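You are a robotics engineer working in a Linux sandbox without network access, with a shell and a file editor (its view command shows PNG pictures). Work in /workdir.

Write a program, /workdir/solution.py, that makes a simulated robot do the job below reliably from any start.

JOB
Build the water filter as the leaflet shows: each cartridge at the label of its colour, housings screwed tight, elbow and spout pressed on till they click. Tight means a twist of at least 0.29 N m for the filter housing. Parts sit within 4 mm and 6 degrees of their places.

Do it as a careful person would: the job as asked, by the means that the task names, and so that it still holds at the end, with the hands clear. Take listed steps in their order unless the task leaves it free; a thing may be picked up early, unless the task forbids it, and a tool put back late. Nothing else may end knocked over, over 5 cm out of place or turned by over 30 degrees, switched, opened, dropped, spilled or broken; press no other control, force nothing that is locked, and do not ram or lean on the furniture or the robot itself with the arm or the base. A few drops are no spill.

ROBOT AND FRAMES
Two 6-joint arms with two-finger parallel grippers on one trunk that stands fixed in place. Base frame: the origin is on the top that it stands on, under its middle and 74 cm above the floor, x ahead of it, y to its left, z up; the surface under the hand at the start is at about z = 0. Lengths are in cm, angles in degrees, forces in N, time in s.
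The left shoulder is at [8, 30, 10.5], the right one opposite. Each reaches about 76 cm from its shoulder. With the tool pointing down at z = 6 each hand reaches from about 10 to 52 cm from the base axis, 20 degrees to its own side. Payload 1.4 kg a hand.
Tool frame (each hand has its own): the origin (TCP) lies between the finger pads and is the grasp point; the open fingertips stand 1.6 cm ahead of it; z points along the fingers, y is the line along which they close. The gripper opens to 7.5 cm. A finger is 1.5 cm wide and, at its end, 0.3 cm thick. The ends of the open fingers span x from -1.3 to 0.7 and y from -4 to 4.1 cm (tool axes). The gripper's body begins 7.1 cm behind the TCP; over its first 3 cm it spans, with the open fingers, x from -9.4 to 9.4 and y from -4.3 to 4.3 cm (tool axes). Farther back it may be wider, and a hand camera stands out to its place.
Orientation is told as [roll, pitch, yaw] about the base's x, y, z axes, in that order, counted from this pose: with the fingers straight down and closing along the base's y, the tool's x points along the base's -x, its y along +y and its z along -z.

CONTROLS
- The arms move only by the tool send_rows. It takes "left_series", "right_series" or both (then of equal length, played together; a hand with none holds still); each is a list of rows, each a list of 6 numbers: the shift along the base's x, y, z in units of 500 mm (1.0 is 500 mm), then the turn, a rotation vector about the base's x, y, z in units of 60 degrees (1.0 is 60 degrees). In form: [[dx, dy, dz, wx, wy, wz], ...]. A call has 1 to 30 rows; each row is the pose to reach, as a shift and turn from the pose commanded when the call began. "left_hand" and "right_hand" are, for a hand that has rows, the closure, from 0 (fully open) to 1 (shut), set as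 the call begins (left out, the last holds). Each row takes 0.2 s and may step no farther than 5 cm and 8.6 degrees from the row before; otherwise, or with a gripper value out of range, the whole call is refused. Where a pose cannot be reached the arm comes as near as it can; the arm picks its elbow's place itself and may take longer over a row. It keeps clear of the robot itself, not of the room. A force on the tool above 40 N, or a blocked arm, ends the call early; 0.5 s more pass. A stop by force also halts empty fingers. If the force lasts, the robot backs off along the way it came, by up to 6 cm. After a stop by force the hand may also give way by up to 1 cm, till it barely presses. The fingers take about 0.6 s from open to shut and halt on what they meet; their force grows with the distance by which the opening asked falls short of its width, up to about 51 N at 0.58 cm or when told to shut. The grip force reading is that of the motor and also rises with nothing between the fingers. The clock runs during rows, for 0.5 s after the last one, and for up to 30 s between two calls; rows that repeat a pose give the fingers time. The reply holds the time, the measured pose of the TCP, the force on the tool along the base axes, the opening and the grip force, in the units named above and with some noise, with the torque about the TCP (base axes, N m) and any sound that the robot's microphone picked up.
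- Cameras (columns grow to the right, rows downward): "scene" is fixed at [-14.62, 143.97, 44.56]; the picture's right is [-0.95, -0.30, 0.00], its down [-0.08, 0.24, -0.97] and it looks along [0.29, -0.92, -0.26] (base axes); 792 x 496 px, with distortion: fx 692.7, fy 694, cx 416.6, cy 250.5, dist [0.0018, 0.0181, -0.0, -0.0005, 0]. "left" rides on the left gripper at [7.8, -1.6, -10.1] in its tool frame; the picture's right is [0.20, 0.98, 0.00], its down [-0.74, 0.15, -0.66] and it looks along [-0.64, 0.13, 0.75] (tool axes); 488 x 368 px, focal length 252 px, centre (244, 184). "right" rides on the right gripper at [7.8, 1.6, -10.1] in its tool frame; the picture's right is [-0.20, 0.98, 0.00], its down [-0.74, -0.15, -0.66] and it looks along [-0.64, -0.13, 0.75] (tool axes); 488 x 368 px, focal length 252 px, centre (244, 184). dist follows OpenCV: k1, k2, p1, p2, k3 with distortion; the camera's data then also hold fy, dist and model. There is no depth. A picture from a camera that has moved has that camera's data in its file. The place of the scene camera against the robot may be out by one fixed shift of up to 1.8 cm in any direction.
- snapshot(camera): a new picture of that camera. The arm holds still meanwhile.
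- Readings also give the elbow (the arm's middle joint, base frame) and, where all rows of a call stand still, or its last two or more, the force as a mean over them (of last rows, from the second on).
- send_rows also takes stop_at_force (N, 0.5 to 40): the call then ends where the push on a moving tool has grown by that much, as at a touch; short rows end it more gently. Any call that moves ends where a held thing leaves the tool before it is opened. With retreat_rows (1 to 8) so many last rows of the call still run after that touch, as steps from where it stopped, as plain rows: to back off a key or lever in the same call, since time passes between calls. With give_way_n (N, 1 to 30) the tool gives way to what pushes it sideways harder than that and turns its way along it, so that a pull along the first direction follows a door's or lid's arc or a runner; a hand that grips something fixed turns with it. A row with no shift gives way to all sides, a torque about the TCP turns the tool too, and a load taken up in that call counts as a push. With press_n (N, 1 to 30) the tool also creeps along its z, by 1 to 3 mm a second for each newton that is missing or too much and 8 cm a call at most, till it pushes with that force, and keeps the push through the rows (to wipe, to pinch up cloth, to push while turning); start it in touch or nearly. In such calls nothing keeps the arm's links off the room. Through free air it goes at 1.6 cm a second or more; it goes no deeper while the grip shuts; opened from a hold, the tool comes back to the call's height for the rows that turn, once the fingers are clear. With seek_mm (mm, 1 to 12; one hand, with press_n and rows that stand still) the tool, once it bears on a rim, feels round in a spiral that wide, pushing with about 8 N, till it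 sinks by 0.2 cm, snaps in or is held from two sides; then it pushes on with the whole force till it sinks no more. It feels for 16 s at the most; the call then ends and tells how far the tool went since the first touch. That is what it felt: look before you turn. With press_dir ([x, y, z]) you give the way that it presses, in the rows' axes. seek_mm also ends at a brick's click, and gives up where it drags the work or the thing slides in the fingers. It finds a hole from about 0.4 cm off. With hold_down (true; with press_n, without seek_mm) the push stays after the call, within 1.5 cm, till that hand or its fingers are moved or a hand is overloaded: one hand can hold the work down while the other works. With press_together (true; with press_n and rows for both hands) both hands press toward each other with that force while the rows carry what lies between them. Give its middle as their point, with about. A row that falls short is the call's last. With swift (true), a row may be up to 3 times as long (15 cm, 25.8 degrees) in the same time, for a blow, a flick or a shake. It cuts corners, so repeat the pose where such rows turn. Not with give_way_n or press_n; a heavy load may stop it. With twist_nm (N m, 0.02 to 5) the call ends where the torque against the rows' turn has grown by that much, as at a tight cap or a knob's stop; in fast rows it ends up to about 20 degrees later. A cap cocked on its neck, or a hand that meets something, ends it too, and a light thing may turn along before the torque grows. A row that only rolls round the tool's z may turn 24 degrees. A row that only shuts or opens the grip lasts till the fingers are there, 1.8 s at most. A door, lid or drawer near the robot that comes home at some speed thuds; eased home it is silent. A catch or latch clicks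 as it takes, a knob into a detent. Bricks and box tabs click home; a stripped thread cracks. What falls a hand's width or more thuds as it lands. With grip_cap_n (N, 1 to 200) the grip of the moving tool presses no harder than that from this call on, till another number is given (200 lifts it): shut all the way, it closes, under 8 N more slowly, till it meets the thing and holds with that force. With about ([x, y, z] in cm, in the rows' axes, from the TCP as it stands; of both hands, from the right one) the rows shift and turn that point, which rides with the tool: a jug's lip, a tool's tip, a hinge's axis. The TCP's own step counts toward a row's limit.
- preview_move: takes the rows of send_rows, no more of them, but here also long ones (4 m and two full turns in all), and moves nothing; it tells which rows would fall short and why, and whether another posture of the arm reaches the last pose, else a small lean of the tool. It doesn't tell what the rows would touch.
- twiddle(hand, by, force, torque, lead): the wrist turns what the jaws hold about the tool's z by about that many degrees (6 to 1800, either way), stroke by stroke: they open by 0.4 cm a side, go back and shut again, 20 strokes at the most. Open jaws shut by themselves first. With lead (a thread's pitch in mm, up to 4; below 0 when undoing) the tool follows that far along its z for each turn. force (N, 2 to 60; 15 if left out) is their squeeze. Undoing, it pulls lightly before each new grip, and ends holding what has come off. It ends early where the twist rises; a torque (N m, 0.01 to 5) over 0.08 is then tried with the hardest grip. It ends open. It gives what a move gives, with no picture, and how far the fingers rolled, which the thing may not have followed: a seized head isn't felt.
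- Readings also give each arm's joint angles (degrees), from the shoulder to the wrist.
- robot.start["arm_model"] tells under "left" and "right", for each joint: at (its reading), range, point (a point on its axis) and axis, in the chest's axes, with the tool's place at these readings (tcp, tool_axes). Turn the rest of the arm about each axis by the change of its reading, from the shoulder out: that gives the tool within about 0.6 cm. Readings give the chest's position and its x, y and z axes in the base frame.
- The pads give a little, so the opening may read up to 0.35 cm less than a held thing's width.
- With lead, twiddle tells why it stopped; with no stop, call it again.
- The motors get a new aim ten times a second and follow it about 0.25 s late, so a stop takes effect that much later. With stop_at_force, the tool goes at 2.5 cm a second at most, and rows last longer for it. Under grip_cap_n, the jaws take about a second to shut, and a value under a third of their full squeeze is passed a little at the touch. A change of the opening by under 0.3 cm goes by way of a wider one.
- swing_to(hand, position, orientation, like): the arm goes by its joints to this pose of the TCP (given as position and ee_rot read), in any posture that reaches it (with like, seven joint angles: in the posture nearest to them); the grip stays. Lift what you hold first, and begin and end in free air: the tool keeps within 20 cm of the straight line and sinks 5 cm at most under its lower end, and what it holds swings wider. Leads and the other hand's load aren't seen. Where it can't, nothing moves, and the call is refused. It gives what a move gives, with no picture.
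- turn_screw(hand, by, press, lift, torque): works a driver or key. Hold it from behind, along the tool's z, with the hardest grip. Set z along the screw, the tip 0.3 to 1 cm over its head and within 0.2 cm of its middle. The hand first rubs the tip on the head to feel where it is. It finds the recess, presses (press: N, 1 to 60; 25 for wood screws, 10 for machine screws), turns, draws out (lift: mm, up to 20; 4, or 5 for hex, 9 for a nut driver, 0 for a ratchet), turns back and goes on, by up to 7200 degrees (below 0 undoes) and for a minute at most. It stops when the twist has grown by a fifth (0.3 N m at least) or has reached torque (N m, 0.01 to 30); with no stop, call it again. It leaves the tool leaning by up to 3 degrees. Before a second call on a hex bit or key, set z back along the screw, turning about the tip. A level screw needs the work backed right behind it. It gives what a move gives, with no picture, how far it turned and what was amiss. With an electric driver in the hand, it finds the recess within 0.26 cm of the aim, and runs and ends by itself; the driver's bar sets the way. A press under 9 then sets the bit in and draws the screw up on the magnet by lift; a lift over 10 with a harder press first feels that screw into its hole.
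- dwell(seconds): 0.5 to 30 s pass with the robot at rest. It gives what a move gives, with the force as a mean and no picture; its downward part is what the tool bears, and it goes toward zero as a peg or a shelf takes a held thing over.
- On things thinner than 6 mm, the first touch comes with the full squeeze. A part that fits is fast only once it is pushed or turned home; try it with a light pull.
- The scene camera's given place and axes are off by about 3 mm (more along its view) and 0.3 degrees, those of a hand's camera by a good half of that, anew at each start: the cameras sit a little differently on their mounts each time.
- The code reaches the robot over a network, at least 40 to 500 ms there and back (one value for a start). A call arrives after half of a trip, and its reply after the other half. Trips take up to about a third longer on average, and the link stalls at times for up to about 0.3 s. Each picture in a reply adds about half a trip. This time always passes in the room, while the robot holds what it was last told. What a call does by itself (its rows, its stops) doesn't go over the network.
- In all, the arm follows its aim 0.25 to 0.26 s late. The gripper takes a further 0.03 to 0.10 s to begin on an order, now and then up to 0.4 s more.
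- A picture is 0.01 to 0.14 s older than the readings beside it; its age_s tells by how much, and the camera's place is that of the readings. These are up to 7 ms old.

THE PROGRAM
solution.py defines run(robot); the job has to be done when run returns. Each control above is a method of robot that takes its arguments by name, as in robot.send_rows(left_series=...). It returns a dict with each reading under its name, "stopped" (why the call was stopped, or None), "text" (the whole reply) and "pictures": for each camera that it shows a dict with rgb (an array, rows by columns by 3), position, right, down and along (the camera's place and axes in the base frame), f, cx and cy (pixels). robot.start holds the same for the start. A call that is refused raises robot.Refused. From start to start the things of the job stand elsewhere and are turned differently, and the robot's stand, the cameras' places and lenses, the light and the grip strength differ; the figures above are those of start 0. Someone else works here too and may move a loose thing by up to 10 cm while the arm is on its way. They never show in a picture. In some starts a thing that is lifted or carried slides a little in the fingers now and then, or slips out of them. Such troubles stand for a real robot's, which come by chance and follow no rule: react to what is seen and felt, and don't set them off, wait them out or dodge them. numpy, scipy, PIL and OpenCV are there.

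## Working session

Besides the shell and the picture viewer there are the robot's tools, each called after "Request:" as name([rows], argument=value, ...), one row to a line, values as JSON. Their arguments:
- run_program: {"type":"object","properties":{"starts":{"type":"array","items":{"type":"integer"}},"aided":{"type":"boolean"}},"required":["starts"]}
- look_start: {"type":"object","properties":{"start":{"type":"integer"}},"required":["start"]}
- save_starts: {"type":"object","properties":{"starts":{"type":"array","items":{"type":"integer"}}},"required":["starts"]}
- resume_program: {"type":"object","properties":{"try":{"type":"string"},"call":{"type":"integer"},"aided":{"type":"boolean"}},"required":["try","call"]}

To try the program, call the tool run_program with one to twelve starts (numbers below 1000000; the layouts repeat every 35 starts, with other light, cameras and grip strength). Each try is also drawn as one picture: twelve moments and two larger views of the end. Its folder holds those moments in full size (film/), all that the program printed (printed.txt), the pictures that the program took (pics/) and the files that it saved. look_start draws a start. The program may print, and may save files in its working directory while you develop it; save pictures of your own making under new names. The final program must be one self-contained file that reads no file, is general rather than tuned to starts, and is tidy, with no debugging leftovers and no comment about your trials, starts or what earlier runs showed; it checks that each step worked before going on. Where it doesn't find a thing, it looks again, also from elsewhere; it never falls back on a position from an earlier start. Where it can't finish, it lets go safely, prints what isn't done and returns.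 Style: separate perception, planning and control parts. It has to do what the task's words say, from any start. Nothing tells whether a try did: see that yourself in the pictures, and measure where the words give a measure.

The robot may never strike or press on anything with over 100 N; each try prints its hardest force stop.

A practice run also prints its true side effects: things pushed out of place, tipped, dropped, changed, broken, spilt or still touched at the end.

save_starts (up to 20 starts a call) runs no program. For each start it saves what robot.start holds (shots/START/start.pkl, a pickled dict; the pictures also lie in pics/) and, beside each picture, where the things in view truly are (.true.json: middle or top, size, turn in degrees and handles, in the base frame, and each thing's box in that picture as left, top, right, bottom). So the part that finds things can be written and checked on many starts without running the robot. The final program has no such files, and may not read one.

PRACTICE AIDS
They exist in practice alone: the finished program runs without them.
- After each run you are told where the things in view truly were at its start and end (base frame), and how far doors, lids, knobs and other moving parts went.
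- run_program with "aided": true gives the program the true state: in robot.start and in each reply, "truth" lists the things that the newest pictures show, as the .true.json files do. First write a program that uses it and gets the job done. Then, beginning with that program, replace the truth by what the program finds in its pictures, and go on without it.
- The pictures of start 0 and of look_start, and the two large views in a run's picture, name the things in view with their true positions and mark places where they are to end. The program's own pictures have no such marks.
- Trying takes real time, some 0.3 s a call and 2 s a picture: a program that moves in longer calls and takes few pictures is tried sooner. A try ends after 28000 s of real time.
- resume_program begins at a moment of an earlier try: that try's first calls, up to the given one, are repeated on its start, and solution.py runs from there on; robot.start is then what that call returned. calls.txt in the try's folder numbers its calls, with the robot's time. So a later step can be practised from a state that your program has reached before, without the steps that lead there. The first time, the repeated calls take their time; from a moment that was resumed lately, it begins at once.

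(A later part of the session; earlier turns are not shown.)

```bash
cd /workdir && cat src/c_vision.py && cat sv3.py sv2.py
```

```text
from b_arm import *
# ======================================================================================
# Perception 1: pictures, and the fitting of a body's contours to them
# ======================================================================================


class View:
    """A picture with the model of its camera; a hand's picture keeps the arm's readings."""

    def __init__(self, picture, arm=None):
        self.rgb = cv2.GaussianBlur(np.asarray(picture["rgb"], np.float32), (0, 0), 0.6)
        self.focal = np.array([picture["f"], picture.get("fy", picture["f"])])
        self.centre = np.array([picture["cx"], picture["cy"]]) - 0.5
        self.lens = picture.get("dist")
        self.size = np.array(self.rgb.shape[1::-1])
        self.pose = frame(picture["right"], picture["down"], picture["along"], picture["position"])
        self.blocked = np.zeros(self.rgb.shape[:2], np.uint8)
        self.arm = arm
        self.joints = arm and arm.joints
        self.refresh()

    def refresh(self):
        """Take on what is now known of the arm's errors."""
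        if self.arm:
            self.pose = self.arm.tool(self.joints) @ self.arm.mount

    @cached_property
    def smooth(self):
        return cv2.GaussianBlur(self.rgb, (0, 0), 2)

    @property
    def eye(self):
        return place_of(self.pose)

    def depth(self, points):
        return (points - self.eye) @ axis_of(self.pose)

    def project(self, points):
        """The pixels of points given in the base frame."""
        local = (points - self.eye) @ self.pose[:3, :3]
        flat = np.clip(local[..., :2] / np.maximum(local[..., 2:], 0.05), -40, 40)
        if self.lens is not None:
            square = np.minimum(np.sum(flat ** 2, -1, keepdims=True), 1.5)
            k1, k2, p1, p2, k3 = self.lens
            flat = (flat * (1 + square * (k1 + square * (k2 + square * k3)))
                    + 2 * flat * (flat @ [p2, p1])[..., None] + square * [p2, p1])
        return flat * self.focal + self.centre

    def cover(self, clouds, margin=0):
        """The mask of what convex clouds of points (base frame) cover, grown by a margin in pixels."""
        mask = np.zeros(self.rgb.shape[:2], np.uint8)
        for cloud in clouds:
            cloud = cloud[self.depth(cloud) > 0.5]
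            if len(cloud) > 2:
                hull = cv2.convexHull(np.round(self.project(cloud)).astype(np.int32))
                cv2.fillConvexPoly(mask, hull, 1)
                if margin:
                    cv2.polylines(mask, [hull], True, 1, 2 * margin)
        return mask

    def shows(self, pixels, hidden=None):
        """Which pixels lie in the picture, clear of the robot and of a mask."""
        inside = np.all((pixels > 2) & (pixels < self.size - 3), -1)
        return inside & (pick(self.blocked if hidden is None else self.blocked | hidden, pixels) == 0)


def pick(image, pixels):
    """The values of the nearest pixels."""
    columns = np.clip(np.round(pixels[..., 0]), 0, image.shape[1] - 1).astype(int)
    rows = np.clip(np.round(pixels[..., 1]), 0, image.shape[0] - 1).astype(int)
    return image[rows, columns]


# What a surface has more of than its surroundings, as weights of red, green and blue.
LIGHTER = np.array([0.2, 0.3, 0.5])
DARKER = np.array([-0.4, -0.4, -0.2])
REDDER = np.array([0.7, -0.7, 0.0])
GREENER = np.array([-0.8, 1.1, -0.3])
BLUER = np.array([-0.8, -0.2, 1.0])
YELLOWER = np.array([0.7, 0.3, -1.0])


@dataclass
class Silhouette:
    """The outline of a convex cloud of points. Without a contrast, any change of colour counts."""
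    cloud: np.ndarray
    contrast: np.ndarray = None
    weight: float = 1.0
    behind: tuple = ()

    def sample(self, view, pose):
        """Points on the contour (body frame) and their outward normals in the picture."""
        cloud = self.cloud[view.depth(carry(pose, self.cloud)) > 2.0]
        if len(cloud) < 3:
            return np.zeros((0, 3)), np.zeros((0, 2))
        pixels = view.project(carry(pose, cloud))
        order = cv2.convexHull(pixels.astype(np.float32), returnPoints=False)[:, 0]
        order = np.append(order, order[0])
        sides = np.diff(pixels[order], axis=0)
        length = np.append(0, np.cumsum(np.minimum(norm(sides), 200.0)))
        count = int(np.clip(length[-1] / 4, 32, 400))
        along = np.interp((np.arange(count) + 0.5) / count * length[-1], length, np.arange(len(order)))
        index = np.minimum(along.astype(int), len(sides) - 1)
        points = cloud[order[index]] + (along - index)[:, None] * (cloud[order[index + 1]] - cloud[order[index]])
        return points, unit(sides[index, ::-1] * [1, -1])


@dataclass
class Border:
    """The border of a flat face, running anticlockwise as seen from above."""
    line: np.ndarray
    contrast: np.ndarray = None
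    weight: float = 1.0
    behind: tuple = ()

    def sample(self, view, pose):
        pixels = view.project(carry(pose, self.line))
        ahead = view.depth(carry(pose, self.line)) > 3.0
        return self.line[ahead], unit(np.gradient(pixels, axis=0)[ahead, ::-1] * [-1, 1])


@dataclass
class Tube:
    """Both outlines of a round tube along a curve."""
    curve: np.ndarray
    radius: float
    contrast: np.ndarray = None
    weight: float = 1.0
    behind: tuple = ()

    def sample(self, view, pose):
        sight = self.curve - carry(inverse(pose), [view.eye])
        out = self.radius * unit(np.cross(np.gradient(self.curve, axis=0), sight))
        middles, points = np.vstack([self.curve, self.curve]), np.vstack([self.curve + out, self.curve - out])
        return points, unit(view.project(carry(pose, points)) - view.project(carry(pose, middles)))


@dataclass
class Squeezed:
    """The contour of a soft body that is pressed to a share of its width along y."""
    contour: Tube
    share: float
    contrast: np.ndarray = None
    weight: float = 1.0
    behind: tuple = ()

    def sample(self, view, pose):
        points, out = self.contour.sample(view, pose * [1, self.share, 1, 1])
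        points = points * [1, self.share, 1]
        normals = unit(np.gradient(view.project(carry(pose, points)), axis=0)[:, ::-1] * [1, -1])
        return points, normals * np.sign(np.sum(normals * out, 1))[:, None]


@dataclass
class Placed:
    """A contour that is given in a frame of its own."""
    contour: object
    place: np.ndarray
    contrast: np.ndarray = None
    weight: float = 1.0
    behind: tuple = ()

    def sample(self, view, pose):
        points, normals = self.contour.sample(view, pose @ self.place)
        return carry(self.place, points), normals


@dataclass
class Rim:
    """A circle on a round body where the colour changes, as far as its surface faces the camera."""
    radius: float
    height: float
    out: tuple
    facing: tuple
    contrast: np.ndarray = None
    weight: float = 1.0
    behind: tuple = ()

    def sample(self, view, pose):
        """'out' (away from the coloured side) and 'facing' are given as (radial, axial) directions."""
        points, radial = circle(self.radius, self.height), circle(1.0, 0.0)
        sight = unit(carry(inverse(pose), [view.eye]) - points)
        seen = np.sum(sight * unit(self.facing[0] * radial + self.facing[1] * Z), 1) > 0.15
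        pixels = view.project(carry(pose, points))
        normals = unit((np.roll(pixels, -1, 0) - np.roll(pixels, 1, 0))[:, ::-1] * [1, -1])
        out = view.project(carry(pose, points + 0.1 * (self.out[0] * radial + self.out[1] * Z))) - pixels
        return points[seen], (normals * np.sign(np.sum(normals * out, 1))[:, None])[seen]


@dataclass
class Trace:
    """The visible contour points of a body in one view, and the edges found for them."""
    points: np.ndarray
    normals: np.ndarray
    contrasts: np.ndarray
    weights: np.ndarray
    edges: np.ndarray = None
    strengths: np.ndarray = None
    glare: np.ndarray = None  # where the picture is too bright to show an edge

    def gaps(self, view, pose):
        """How far, in pixels, each contour point lies outside its edge."""
        return np.sum((view.project(carry(pose, self.points)) - self.edges) * self.normals, -1)


def trace(view, contours, pose, hidden=None, whole=False):
    """The contours as far as they show; 'whole' keeps what is masked or outside the picture, too."""
    columns = []
    for contour in contours:
        points, normals = contour.sample(view, pose)
        pixels = view.project(carry(pose, points))
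        seen = view.shows(pixels, hidden) | whole
        if contour.behind and seen.any():
            seen &= pick(view.cover([carry(pose, cloud) for cloud in contour.behind], 1), pixels) == 0
        contrast = np.zeros(3) if contour.contrast is None else contour.contrast
        columns.append((points[seen], normals[seen], np.tile(contrast, (seen.sum(), 1)),
                        np.full(seen.sum(), contour.weight)))
    return Trace(*map(np.concatenate, zip(*columns)))


def edge_response(change, contrasts):
    """How much a change of colour from outside to inside looks like the expected edge."""
    signed = np.sum(change * contrasts, -1)
    return np.where(contrasts.any(-1), np.maximum(signed, 0), 0.6 * norm(change))


def find_edges(view, outline, pose, reach):
    """Look along each normal, up to 'reach' pixels, for the best edge."""
    offsets = np.arange(-reach - 2, reach + 2.1, 0.5)
    pixels = view.project(carry(pose, outline.points))
    probes = (pixels[:, None] + offsets[:, None] * outline.normals[:, None]).astype(np.float32)
    colours = cv2.remap(view.rgb, probes, None, cv2.INTER_CUBIC, borderMode=cv2.BORDER_REPLICATE)
    response = edge_response(colours[:, :-4] - colours[:, 4:], outline.contrasts[:, None])
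    before, middle, after, offsets = response[:, :-2], response[:, 1:-1], response[:, 2:], offsets[3:-3]
    merit = middle / (middle + 25) * np.exp(-0.5 * (offsets / reach) ** 2) * ((middle >= before) & (middle > after))
    best = np.arange(len(pixels)), merit.argmax(1)
    bend = np.maximum(2 * middle[best] - before[best] - after[best], 1e-6)
    found = offsets[best[1]] + np.clip(0.25 * (after[best] - before[best]) / bend, -0.25, 0.25)
    outline.edges = pixels + found[:, None] * outline.normals
    outline.strengths = np.clip((middle[best] - 3) / 9, 0, 1) * (merit[best] > 0)
    outline.glare = pick(view.rgb, pixels).min(1) > 238


def rank_poses(view, contours, pose, candidates, hidden=None, blur=2.0, whole=False):
    """How well the contours, as seen at 'pose', match the picture's edges at each candidate pose."""
    outline = trace(view, contours, pose, hidden, whole)
    keep = slice(None, None, len(outline.points) // 160 + 1)
    normals, weights = outline.normals[keep], outline.weights[keep]
    smooth = view.smooth if blur == 2 else cv2.GaussianBlur(view.rgb, (0, 0), blur)
    pixels = view.project(carry(candidates, outline.points[keep]))
    change = pick(smooth, pixels - blur * normals) - pick(smooth, pixels + blur * normals)
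    response = edge_response(change, outline.contrasts[keep]) * view.shows(pixels, hidden)
    return response / (response + 25) @ weights / max(weights.sum(), 1.0)


@dataclass
class Fit:
    pose: np.ndarray
    support: float  # the share of the visible contour that lies on an edge
    count: float  # the number of such contour points
    information: np.ndarray  # what the pictures tell of a step of the body, in its own frame
    traces: list

    @property
    def extent(self):
        """The number of contour points in view."""
        return sum(outline.weights.sum() for _, outline in self.traces)

    @property
    def witnesses(self):
        """The number of views that bear the fit out, each by itself."""
        hits = [outline.strengths * (np.abs(outline.gaps(view, self.pose)) < 1.5) for view, outline in self.traces]
        return sum(hit.sum() > 10 and hit.mean() > 0.35 for hit in hits)


EDGE_NOISE = 0.8  # pixels
EDGE_SWELL = 0.4  # blur and shade move all of a body's edges out or in by about so many pixels


def tether(pose, spread):
    """The stiffness that keeps a body within 'spread' of a pose: three shifts and three turns of its parent frame."""
    axes = np.kron(np.eye(2), pose[:3, :3])
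    return axes.T @ np.diag(np.asarray(spread, float) ** -2) @ axes


def fit_body(views, contours, pose, stiffness, hidden=None, start=None, reaches=(6, 4, 3, 2, 2)):
    """Move a body, which is tethered to 'pose', till its contours lie on the edges of the views."""
    hidden = hidden or [None] * len(views)
    probes = nudge(np.vstack([np.zeros(6), 0.01 * np.eye(6)]))
    current = pose if start is None else start
    for reach in reaches:
        traces = [(view, trace(view, contours, current, mask)) for view, mask in zip(views, hidden)]
        traces = [(view, outline) for view, outline in traces if len(outline.points)]
        if not traces:
            return Fit(pose, 0.0, 0.0, np.zeros((6, 6)), [])
        for view, outline in traces:
            find_edges(view, outline, current, reach)
        weights = np.concatenate([outline.weights for _, outline in traces])
        strengths = np.concatenate([outline.strengths for _, outline in traces])
        for scale in (0.6 * reach, 0.35 * reach, 0.25 * reach):
            gaps = np.hstack([outline.gaps(view, current @ probes) for view, outline in traces])
            slopes = (gaps[1:] - gaps[0]) / 0.01
            trust = weights * strengths / (1 + (gaps[0] / max(scale, 0.7)) ** 2) / EDGE_NOISE ** 2
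            weighted = (slopes - (slopes @ trust / (trust.sum() + EDGE_SWELL ** -2))[:, None]) * trust
            information = weighted @ slopes.T
            pull = weighted @ gaps[0] + stiffness @ step_of(inverse(pose) @ current)
            current = current @ nudge(-np.linalg.solve(information + stiffness, pull))
    count = np.sum(weights * strengths * np.exp(-0.5 * gaps[0] ** 2))
    excused = 0.8 * np.concatenate([outline.glare for _, outline in traces]) * (1 - strengths)
    return Fit(current, count / (weights @ (1 - excused)), count, information, traces)
exec(open('ds.py').read())
O=pickle.load(open('/tmp/sv.pkl','rb'))
def mk(w):
    v=View.__new__(View); v.rgb=w['rgb'].astype(np.float32); v.pose=w['pose']; v.focal=w['focal']; v.centre=w['centre']; v.lens=None; v.size=np.array(v.rgb.shape[1::-1]); v.blocked=w['mask']; v.arm=None; return v
STEM=(lathe([(1.91,0),(1.25,.9)]),lathe([(1.25, 0.9), (1.25, 2.75), (0.62, 3.62)]),lathe([(.4,3),(.4,9.4)]))
ARCH=[Tube(polyline(NECK[2:],.3),.37,behind=STEM)]
BASE=[Tube(polyline(NECK[:2],.4),.36)]+SPOUT.contours[1:]
A=np.arange(-180,180,3)
if sys.argv[0]=='sv3.py':
  for o in O:
    S=np.zeros((len(A),2)); T=[]
    for w in o['views']:
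        v=mk(w); p=fit_body([v],BASE,o['pose'],tether(o['pose'],[.3,.3,.2,.3,.3,.01])).pose
        for i,a in enumerate(A):
            q=p@turn(Z,a); t=trace(v,ARCH,q)
            if len(t.points):
                find_edges(v,t,q,2); S[i]+=np.sum(t.strengths*np.exp(-.5*t.gaps(v,q)**2)),len(t.points)
        if o['run']=='024_start112':
            c=v.project(carry(p,[Z*7]))[0]; im=cv2.resize(v.rgb,None,fx=3,fy=3,interpolation=cv2.INTER_CUBIC)
            for q,col in ((p,(255,0,0)),(p@turn(Z,-68),(0,255,0))):
                for x,y in v.project(carry(q,trace(v,SPOUT.contours,q).points)): cv2.circle(im,(int(x*3+1.5),int(y*3+1.5)),1,col,-1)
            T.append(cv2.getRectSubPix(np.clip(im,0,255).astype(np.uint8),(480,480),tuple(np.clip(c*3,0,[1400,1100])))[::-1,::-1,::-1])
    if T: cv2.imwrite('v/a.png',np.vstack([np.hstack(T[:3]),np.hstack(T[3:6])]))
    s=S[:,0]-.45*S[:,1]; k=s.argmax(); far=np.abs((A-A[k]+180)%360-180)>14
    print(o['run'].replace('start',''),A[k],f'{s[k]:.0f}/{s[far].max():.0f}',end='; ')
exec(open('vw.py').read().split("\nif __name__")[0])
def head(d,n):
    f=open(d+'/replies.pkl','rb'); return [pickle.load(f) for _ in range(n+1)]
O=[]
for d in sorted(glob.glob('runs/019_*')+glob.glob('runs/02[0124]_*')):
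    c=min(int(f.split('_')[-1][:-4]) for f in glob.glob(d+'/state_*')); B=state(d[5:]); W=B.world; R=head(d,c)
    if not W.loose(SPOUT): continue
    t=W.loose(SPOUT)[0]; cs=[i for i in range(c+1) if R[i][0]=='snapshot' and R[i][1]['camera']!='scene'][4:]
    V=showing(views(W,R,cs),t)
    O.append(dict(run=d[5:],pose=t.pose,views=[dict(rgb=v.rgb.astype(np.float16),pose=v.pose,focal=v.focal,centre=v.centre,mask=v.blocked|W.hidden(v,t),shiny=(colour_maps(W,v)['shiny']*255).astype(np.uint8)) for v in V]))
    print(d[5:].replace('start',''),int(d.split('start')[1])%35,len(V),round(heading(t.pose[:,0])),end='; ')
pickle.dump(O,open('/tmp/sv.pkl','wb'))
```

```bash
cd /workdir && cat src/d_parts.py src/e_world.py
```

```text
from c2_atlas import *
# ======================================================================================
# The things of the job. A part's frame lies in the middle of its foot, with z up its axis.
# ======================================================================================


@dataclass(eq=False)
class Kind:
    name: str
    radius: float
    height: float
    contours: list
    solids: list
    round: bool = True
    may_lie: bool = False
    clarity: float = 1.0  # the share of its contours that shows at best
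    squeezed: float = 1.0  # the least share of its width that it keeps between the fingers
    play: tuple = (0.3, 0.25, 0.08, 1.0, 2.0, 3.0)  # by how much it may shift and turn there from picture to picture

    @property
    def on_its_side(self):
        """The pose in which it lies on even ground, with its middle over the origin."""
        return shift(Z * self.radius) @ turn(Y, 90) @ shift(-Z * self.height / 2)

    def held_contours(self, opening):
        """Between the fingers a soft part is squeezed, and a white one lies in their shade."""
        if not self.round:
            return [replace(contour, contrast=None) for contour in self.contours]
        share = np.clip((opening + 0.12) / (2 * self.radius), self.squeezed, 1)
        return self.contours if share == 1 else [Squeezed(c, share, c.contrast) for c in self.contours]


BOARD_TOP, REST_TOP = 0.7, 1.42
SEAL_RESTS, WASHER_RESTS = grid((-10.0, -0.5, 9.0), [23.5]), grid([9.5], (-7.5, 0.0, 7.5))
BOSSES, BOSS_TOP, SPIGOT_TOP = (-8.4, 0.0, 8.4), 1.72, 3.65
INLET, OUTLET, PORT_TOP, STEM_TOP = -14.3, 14.3, 0.22, 1.9
MANIFOLD_DEPTH = 3.2
LABELS = [grid((x - 3.37, x + 3.37), (-4.68, -3.32), [0.02]) for x in BOSSES]


def board_kind():
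    """The drying board with its rests for seals and washers; its frame lies on the table under its middle."""
    corners = rounded_rectangle(15.5, 41.0, 2.0, BOARD_TOP)
    order = cv2.convexHull(corners[:, :2].astype(np.float32), returnPoints=False)[:, 0]
    solids = [block([-15.5, -41, -100], [15.5, 41, BOARD_TOP], 2.0)]
    for rests, half in ((SEAL_RESTS, 3.4), (WASHER_RESTS, 1.8)):
        solids += [block([x - half, y - 0.6, -2], [x + half, y + 0.6, REST_TOP]) for x, y in rests]
    border = Border(polyline(corners[np.append(order, order[0])], 0.7), BLUER, 0.3)
    return Kind("board", 41.0, BOARD_TOP, [border], solids, round=False)


def easel_kind():
    """The leaflet on its stand; its frame lies in the middle of the card's lower edge."""
    lean = turn(Y, 29)
    card = Silhouette(carry(lean, grid([0], np.linspace(-21, 21, 15), np.linspace(0.2, 30, 11))), LIGHTER)
    solids = [block([-0.7, -21.5, 0], [2, 21.5, 31]).moved(lean), block([4, -21.5, 0], [20, 21.5, 6])]
    return Kind("easel", 21.0, 27.0, [card], solids, round=False)


def manifold_kind():
    """Its frame lies in the middle of its top face; x runs from IN to OUT, and the labels lie toward -y."""
    body = []
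    for inset, z in ((0.27, 0), (0.08, -0.08), (0, -0.27), (0, -2.8)):
        body += [rounded_rectangle(16.5 - inset, 5.2 - inset, 1.8 - inset, z),
                 grid(np.linspace(-14, 14, 15), (inset - 5.2, 5.2 - inset), [z])]
    bosses = [lathe([(2.38, 0), (2.38, 1.57), (2.23, BOSS_TOP)], (x, 0)) for x in BOSSES]
    pegs = [lathe([(0.535, BOSS_TOP), (0.535, 3.41), (0.33, 3.62)], (x, 0)) for x in BOSSES]
    pegs += [lathe([(0.455, PORT_TOP), (0.455, 1.74), (0.335, 1.89)], (x, 0)) for x in (INLET, OUTLET)]
    ports = [lathe([(1.2, 0), (1.2, PORT_TOP)], (x, 0)) for x in (INLET, OUTLET)]
    upright = tuple(bosses + pegs)
    contours = [Silhouette(np.vstack(body), LIGHTER, 0.5, upright)]
    contours += [Silhouette(c, DARKER, 1.0, tuple(u for u in upright if u is not c)) for c in bosses + ports]
    contours += [Silhouette(c, contrast, 1.0, upright) for c, contrast in zip(LABELS, (YELLOWER, DARKER, YELLOWER))]
    contours += [Silhouette(c, None, 0.4) for c in pegs]
    solids = [block([-16.5, -5.2, -MANIFOLD_DEPTH], [16.5, 5.2, 0], 1.8)]
    solids += [post(2.38, 0, BOSS_TOP, x) for x in BOSSES] + [post(0.54, 0, SPIGOT_TOP, x) for x in BOSSES]
    solids += [post(0.46, 0, STEM_TOP, x) for x in (INLET, OUTLET)]
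    return Kind("manifold", 17.0, SPIGOT_TOP, contours, solids, round=False)


def seal_kind():
    ring = circle(2.7, 0.25, count=10)
    return Kind("seal", 2.9, 0.5, [Tube(circle(2.645, 0.25), 0.26, DARKER)],
                [rod(a, b, 0.3) for a, b in zip(ring, np.roll(ring, 1, 0))], squeezed=0.5)


def washer_kind():
    contours = [Silhouette(lathe([(1.26, 0), (1.39, 0.13), (1.39, 0.33), (1.26, 0.46)]), REDDER),
                Rim(0.62, 0.43, (-1, 0), (1, 0), REDDER, 0.3)]
    return Kind("washer", 1.4, 0.45, contours, [post(1.4, 0, 0.45)])


def cartridge_kind(colour, contrast):
    contours = [Silhouette(lathe([(1.84, 0), (1.9, 0.06), (1.9, 7.94), (1.84, 8)]))]
    for end, out in ((0.0, -1), (8.0, 1)):
        contours += [Rim(1.9, end - 0.74 * out, (0, out), (1, 0), contrast),
                     Rim(1.84, end, (1, 0), (0, out), contrast, 0.5), Rim(0.64, end, (1, 0), (0, out), DARKER, 0.3)]
    return Kind(f"{colour} cartridge", 1.9, 8.0, contours, [post(1.9, 0, 8)], may_lie=True)


def cap_kind():
    """Its dark hollow shows only from below."""
    contours = [Silhouette(lathe([(2.275, 0.04), (2.275, 1.24), (1.85, 1.72)]), GREENER),
                Rim(1.93, 0.0, (1, 0), (0, -1), DARKER)]
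    return Kind("cap", 2.3, 1.8, contours, [post(2.3, 0, 1.8)])


def housing_kind():
    """It is clear, so its blue foot and ribs show from inside as well."""
    ribs, outside, inside = (lathe([(2.85, 8.8), (2.85, 10.7)]),), 0.5 * BLUER + 0.15 * DARKER, 0.7 * (BLUER + DARKER)
    contours = [Tube(polyline([1.6 * Z, 8.6 * Z], 0.35), 2.85, None, 0.5),
                Rim(2.78, 0.08, (1, -1), (1, 0), outside), Rim(2.78, 1.32, (0, 1), (1, 0), outside),
                Rim(2.78, 8.74, (0, -1), (1, 0), outside), Rim(2.78, 10.62, (0, 1), (1, 0), outside),
                Rim(2.77, -0.1, (-1, -1), (-1, 0), inside, 0.4, ribs),
                Rim(2.77, 1.38, (1, 1), (-1, 0), inside, 0.5, ribs), Rim(2.76, 10.61, (1, 1), (-1, 0.3), inside, 0.4)]
    return Kind("housing", 2.85, 11.4, contours, [post(2.85, 0, 11.4)], may_lie=True, clarity=0.75)


def elbow_kind():
    """Its side port points along -x."""
    sideways = shift([0, 0, 2.35]) @ turn(Y, -90)
    flange, body = lathe([(1.17, 0), (1.17, 0.5)]), lathe([(0.96, 0.5), (0.96, 3.0), (0.6, 3.38)])
    port = carry(sideways, lathe([(0.77, 0.5), (0.77, 2.05)]))
    collet = carry(sideways, lathe([(0.61, 2.05), (0.61, 2.31)]))
    contours = [Rim(1.17, 0.5, (1, -1), (0.2, 1), LIGHTER, 0.5, (body, port, collet)),
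                Rim(1.14, 0.05, (1, -1), (1, 0), None, 0.4, (port, collet)),
                Silhouette(body, LIGHTER, 1.0, (flange, port, collet)),
                Silhouette(port, LIGHTER, 1.0, (flange, body, collet)),
                Placed(Rim(0.61, 2.31, (1, 0), (-1, 0.4)), sideways, BLUER, 0.4),
                Placed(Rim(0.63, 2.05, (1, -1), (1, 0.4)), sideways, BLUER, 0.25),
                Placed(Rim(0.61, 2.31, (0, 1), (0.5, -1)), sideways, BLUER, 0.2, (body, port))]
    solids = [post(1.15, 0, 3.4), rod([0, 0, 2.35], [-2.3, 0, 2.35], 0.8)]
    return Kind("elbow", 1.2, 3.4, contours, solids, round=False, play=(0.3, 0.25, 0.08, 1.0, 2.0, 0.2))


NECK = np.insert([(0, 4.2), (0, 9.45), (-0.43, 10.82), (-1.42, 11.84), (-2.8, 12.2), (-4.25, 11.95), (-5.3, 10.9),
                  (-5.62, 9.45), (-5.66, 8.3)], 0, 0, 1)


def spout_kind():
    """Its neck bends toward -y."""
    flange, hub = lathe([(1.91, 0), (1.91, 0.08), (1.25, 0.9)]), lathe([(1.25, 0.9), (1.25, 2.75), (0.62, 3.62)])
    contours = [Tube(polyline(NECK, 0.4), 0.36), Silhouette(flange, LIGHTER, 1.0, (hub,)),
                Silhouette(hub, None, 0.5, (flange, lathe([(0.4, 3), (0.4, 10)])))]
    bones = np.vstack([[0, 0, 3], NECK[1::2], [0, -5.8, 7.7]])
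    solids = [post(1.9, 0, 0.9), post(1.3, 0, 3.6)] + [rod(a, b, 0.7) for a, b in itertools.pairwise(bones)]
    return Kind("spout", 1.9, 12.7, contours, solids, round=False, clarity=0.9, play=(0.4, 0.25, 0.02, 1.0, 3.0, 0.2))


BOARD, EASEL, MANIFOLD, SEAL, WASHER = board_kind(), easel_kind(), manifold_kind(), seal_kind(), washer_kind()
CAP, HOUSING, ELBOW, SPOUT = cap_kind(), housing_kind(), elbow_kind(), spout_kind()
RINGS = (SEAL, WASHER)
CARTRIDGES = (cartridge_kind("cream", YELLOWER), cartridge_kind("black", DARKER), cartridge_kind("orange", YELLOWER))


THREAD_PITCH, TIGHT_FOOT = 0.25, 0.5


@dataclass(eq=False)
class Step:
    """A part's seat on the manifold, how far above it the part begins to slide on, and how far the step has got."""
    kind: Kind
    place: str
    seat: np.ndarray
    entry: float
    part: object = None
    clicked: bool = False
    tight: bool = False

    @property
    def done(self):
        return self.part is not None and (self.tight or self.kind is not HOUSING)


def leaflet():
    """The stages of the leaflet in their order, each a list of steps that may be taken in any order."""
    def row(kinds, foot, top):
        return [Step(kind, f"station {i + 1}", shift([x, 0, foot]), top - foot)
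                for i, (kind, x) in enumerate(zip(kinds, BOSSES))]

    return [row(3 * [SEAL], 0.0, BOSS_TOP), row(3 * [WASHER], 1.78, SPIGOT_TOP), row(CARTRIDGES, 2.26, SPIGOT_TOP),
            row(3 * [CAP], 9.5, 10.3), row(3 * [HOUSING], 1.15, 11.3),
            [Step(ELBOW, "IN", shift([INLET, 0, 0.3]), STEM_TOP - 0.3)],
            [Step(SPOUT, "OUT", shift([OUTLET, 0, 0.3]), STEM_TOP - 0.3)]]
from d_parts import *
# ======================================================================================
# Perception 3: what is known of the workplace
# ======================================================================================


TALLEST = 14.5  # no loose thing stands higher


class Setback(Exception):
    """Something didn't go as planned."""


@dataclass(eq=False)
class Thing:
    """A thing and what it rests on: a landmark of its own, the manifold or an arm."""
    kind: Kind
    host: object
    seat: np.ndarray = field(default_factory=lambda: np.eye(4))

    @property
    def pose(self):
        return self.host.pose @ self.seat

    @property
    def middle(self):
        return place_of(self.pose @ shift(Z * self.kind.height / 2))

    def solids(self):
        pose = self.pose
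        return [solid.moved(pose) for solid in self.kind.solids]

    def rest_on(self, host, pose):
        self.host, self.seat = host, inverse(host.pose) @ pose


def leash(kind, pose, spread):
    """A tether that also keeps a round thing from spinning, which no picture would show."""
    return tether(pose, spread) + np.diag([0, 0, 0, 0, 0, 100.0 * kind.round])


def adrift(kind, pose):
    """A landmark for a thing of which it isn't known what it rests on."""
    return Landmark(pose, pose, leash(kind, pose, [2, 2, 0.4, 8, 8, 20]))


class World:
    def __init__(self, arms):
        self.arms = arms
        self.atlas = Atlas(arms)
        self.board = None
        self.easel = None
        self.manifold = None
        self.things = []
        self.uncharted = [block([-200, -200, 0], [200, 200, TALLEST])]  # where things may stand unseen
        self.as_laid_out = True  # no part can have fallen yet
        self.lost_at = None
        self.glimpsed_at = None  # where a missing thing has shown, but not well enough
        self.casts = {}  # the board's hue in each hand's camera
        self.stages = leaflet()
        self.steps = [step for stage in self.stages for step in stage]

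    def open_steps(self):
        """What is left of the first stage that isn't done."""
        left = ([step for step in stage if not step.done] for stage in self.stages)
        return next(filter(None, left), [])

    def missing(self):
        """The kind of each thing whose place isn't known."""
        needed = Counter([MANIFOLD] + [step.kind for step in self.steps])
        return list((needed - Counter(thing.kind for thing in self.things)).elements())

    def lose(self, thing):
        self.things.remove(thing)
        self.lost_at = thing.middle
        self.uncharted = [post(14, 0, min(thing.kind.height + 2, TALLEST)).moved(shift(thing.middle * [1, 1, 0]))]

    def load(self, arm):
        return next((thing for thing in self.things if thing.host is arm), None)

    def loose(self, kind=None):
        return [thing for thing in self.things
                if isinstance(thing.host, Landmark) and thing is not self.manifold and kind in (None, thing.kind)]

    def fixtures(self):
        """The robot's stand, and what lies round the board: the walls, the table's edges and the leaflet."""
        room = [block([37.5, -200, 0], [80, 200, 200]), block([-200, -100, 0], [200, -58.5, 200]),
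                block([-200, 60, 0], [200, 200, 5])]
        easels = [self.easel.pose] if self.easel else self.board.pose @ shift(grid([18.5], (-7, 7), [0]))
        return ([solid.moved(self.board.pose) for solid in room] + stand_solids(self.arms)
                + [solid.moved(pose) for solid in EASEL.solids for pose in easels])

    def furniture(self):
        known = self.board.solids() + self.fixtures() if self.board else stand_solids(self.arms)
        return [block([-200, -200, -20], [200, 200, 0])] + known + self.uncharted

    def floor(self, points):
        """The height of the table, the board or one of its rests under each point."""
        heights = np.zeros(points.shape[:-1])
        for solid, top in zip(self.board.solids(), [BOARD_TOP] + 6 * [REST_TOP]):
            heights[solid.distance(points * [1, 1, 0]) < 0] = top
        return heights

    def over_manifold(self, points):
        """Which points lie on or above the manifold's top face."""
        return self.manifold.solids()[0].distance(points * [1, 1, 0] + Z * (self.manifold.pose[2, 3] - 1.5)) < 0

    def rests(self, kind, pose, doubt=0.4):
        """How a part that stands at about this pose may rest: on the board, leaning on its edge, or on the table."""
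        below = place_of(pose) * [1, 1, 0] - 50 * Z
        beyond, *probes = self.board.solids()[0].distance(below + 0.01 * np.array([0 * Z, X, Y, Z]))
        upright = shift(place_of(pose) * [1, 1, 0]) @ swing(axis_of(pose), Z) @ turn(turn_of(pose))
        poses = []
        if beyond < doubt:
            heights = self.floor(below + lathe([(0.3, 0), (kind.radius / 2, 0)])).reshape(2, -1).clip(BOARD_TOP)
            poses += [shift(Z * height) @ upright for height in sorted({heights[0].min(), heights.max()})]
        if -doubt < beyond < kind.radius + doubt:
            sine = min(BOARD_TOP / (kind.radius + np.clip(beyond, 0, kind.radius)), 0.5)
            lean = turn(np.cross(Z, unit(probes - beyond)), np.degrees(np.arcsin(sine)))
            poses.append(shift(Z * kind.radius * sine) @ about(place_of(upright), lean) @ upright)
        return poses + [upright] * int(beyond > kind.radius - doubt)

    def landmark(self, kind, pose):
        """A landmark for a thing seen at this pose. Where the ground tells its height and tilt, they are kept to."""
        if kind is MANIFOLD or kind.may_lie and lying(pose):
            up, feet, rise = Z, grid((-16, 16), (-5, 5), [0]), MANIFOLD_DEPTH
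            if lying(pose):
                up, feet, rise = axis_of(pose) * [1, 1, 0], np.arange(-0.5, kind.height + 1)[:, None] * Z, kind.radius
            level = about(place_of(pose), swing(axis_of(pose), up)) @ pose
            heights = self.floor(carry(level, feet))
            level[2, 3] = heights[0] + rise
            rests = [] if np.ptp(heights) else [level]
        else:
            rests = self.rests(kind, pose)
        rest = min(rests, default=None,
                   key=lambda rest: angle_between(axis_of(rest), axis_of(pose)) + 3 * abs(rest[2, 3] - pose[2, 3]))
        if rest is None or pose[2, 3] > rest[2, 3] + 1.0 or angle_between(axis_of(rest), axis_of(pose)) > 12:
            return adrift(kind, pose)
        height, tilt = (0.2, 4) if len(rests) > 1 else (0.1, 1.5) if 0.6 < rest[2, 2] < 0.999 else (0.04, 0.3)
        return Landmark(pose, rest, leash(kind, rest, [2, 2, height, tilt, tilt, 20]))

    def view(self, picture, arm=None):
        """The view of a picture just taken, with what the robot hides in it."""
        view = View(picture, arm)
        others = [other for other in self.arms if other is not arm]
        solids = stand_solids(self.arms) + [solid for other in others for solid in other.solids(other.joints)]
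        view.blocked = view.cover([solid.cloud() for solid in solids + (arm.solids(arm.joints)[:1] if arm else [])])
        view.blocked |= view.cover([piece for each in self.arms for piece in each.gripper()], 5)
        return view

    def hidden_by_load(self, view):
        load = self.load(view.arm)
        tool = view.arm.tool(view.joints)
        return view.cover([solid.moved(tool @ load.seat).cloud() for solid in load.kind.solids] if load else [], 3)

    def hidden(self, view, target):
        """The mask of what other things may hide of the target."""
        def covers(thing):
            if target in (self.manifold, self.board) or thing.host is view.arm:
                return True
            if thing is self.manifold and (target.host is view.arm or self.over_manifold(target.middle)):
                return False
            offset = thing.middle - target.middle
            if norm(offset[:2]) < 1.5:
                outer = thing.kind is HOUSING or target.kind is not HOUSING and offset[2] > 0
                return outer and target.host is not view.arm
            nearer = norm((thing.middle - view.eye)[:2]) < norm((target.middle - view.eye)[:2])
            return nearer and 2 * offset[2] + thing.kind.height + target.kind.height > 0

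        mask = view.cover([solid.cloud() for thing in self.things if thing is not target and covers(thing)
                           for solid in thing.solids()], 3)
        if target.kind is SEAL:
            tops = [carry(self.manifold.pose, circle(2.38, BOSS_TOP, (x, 0))) for x in BOSSES]
            pieces = [solid.cloud() for solid in target.solids()]
            above = [piece for piece in pieces if carry(inverse(self.manifold.pose), piece)[:, 2].max() > BOSS_TOP]
            if len(above) < len(pieces):
                mask |= view.cover(tops) > view.cover(above, 5)
        return mask
```

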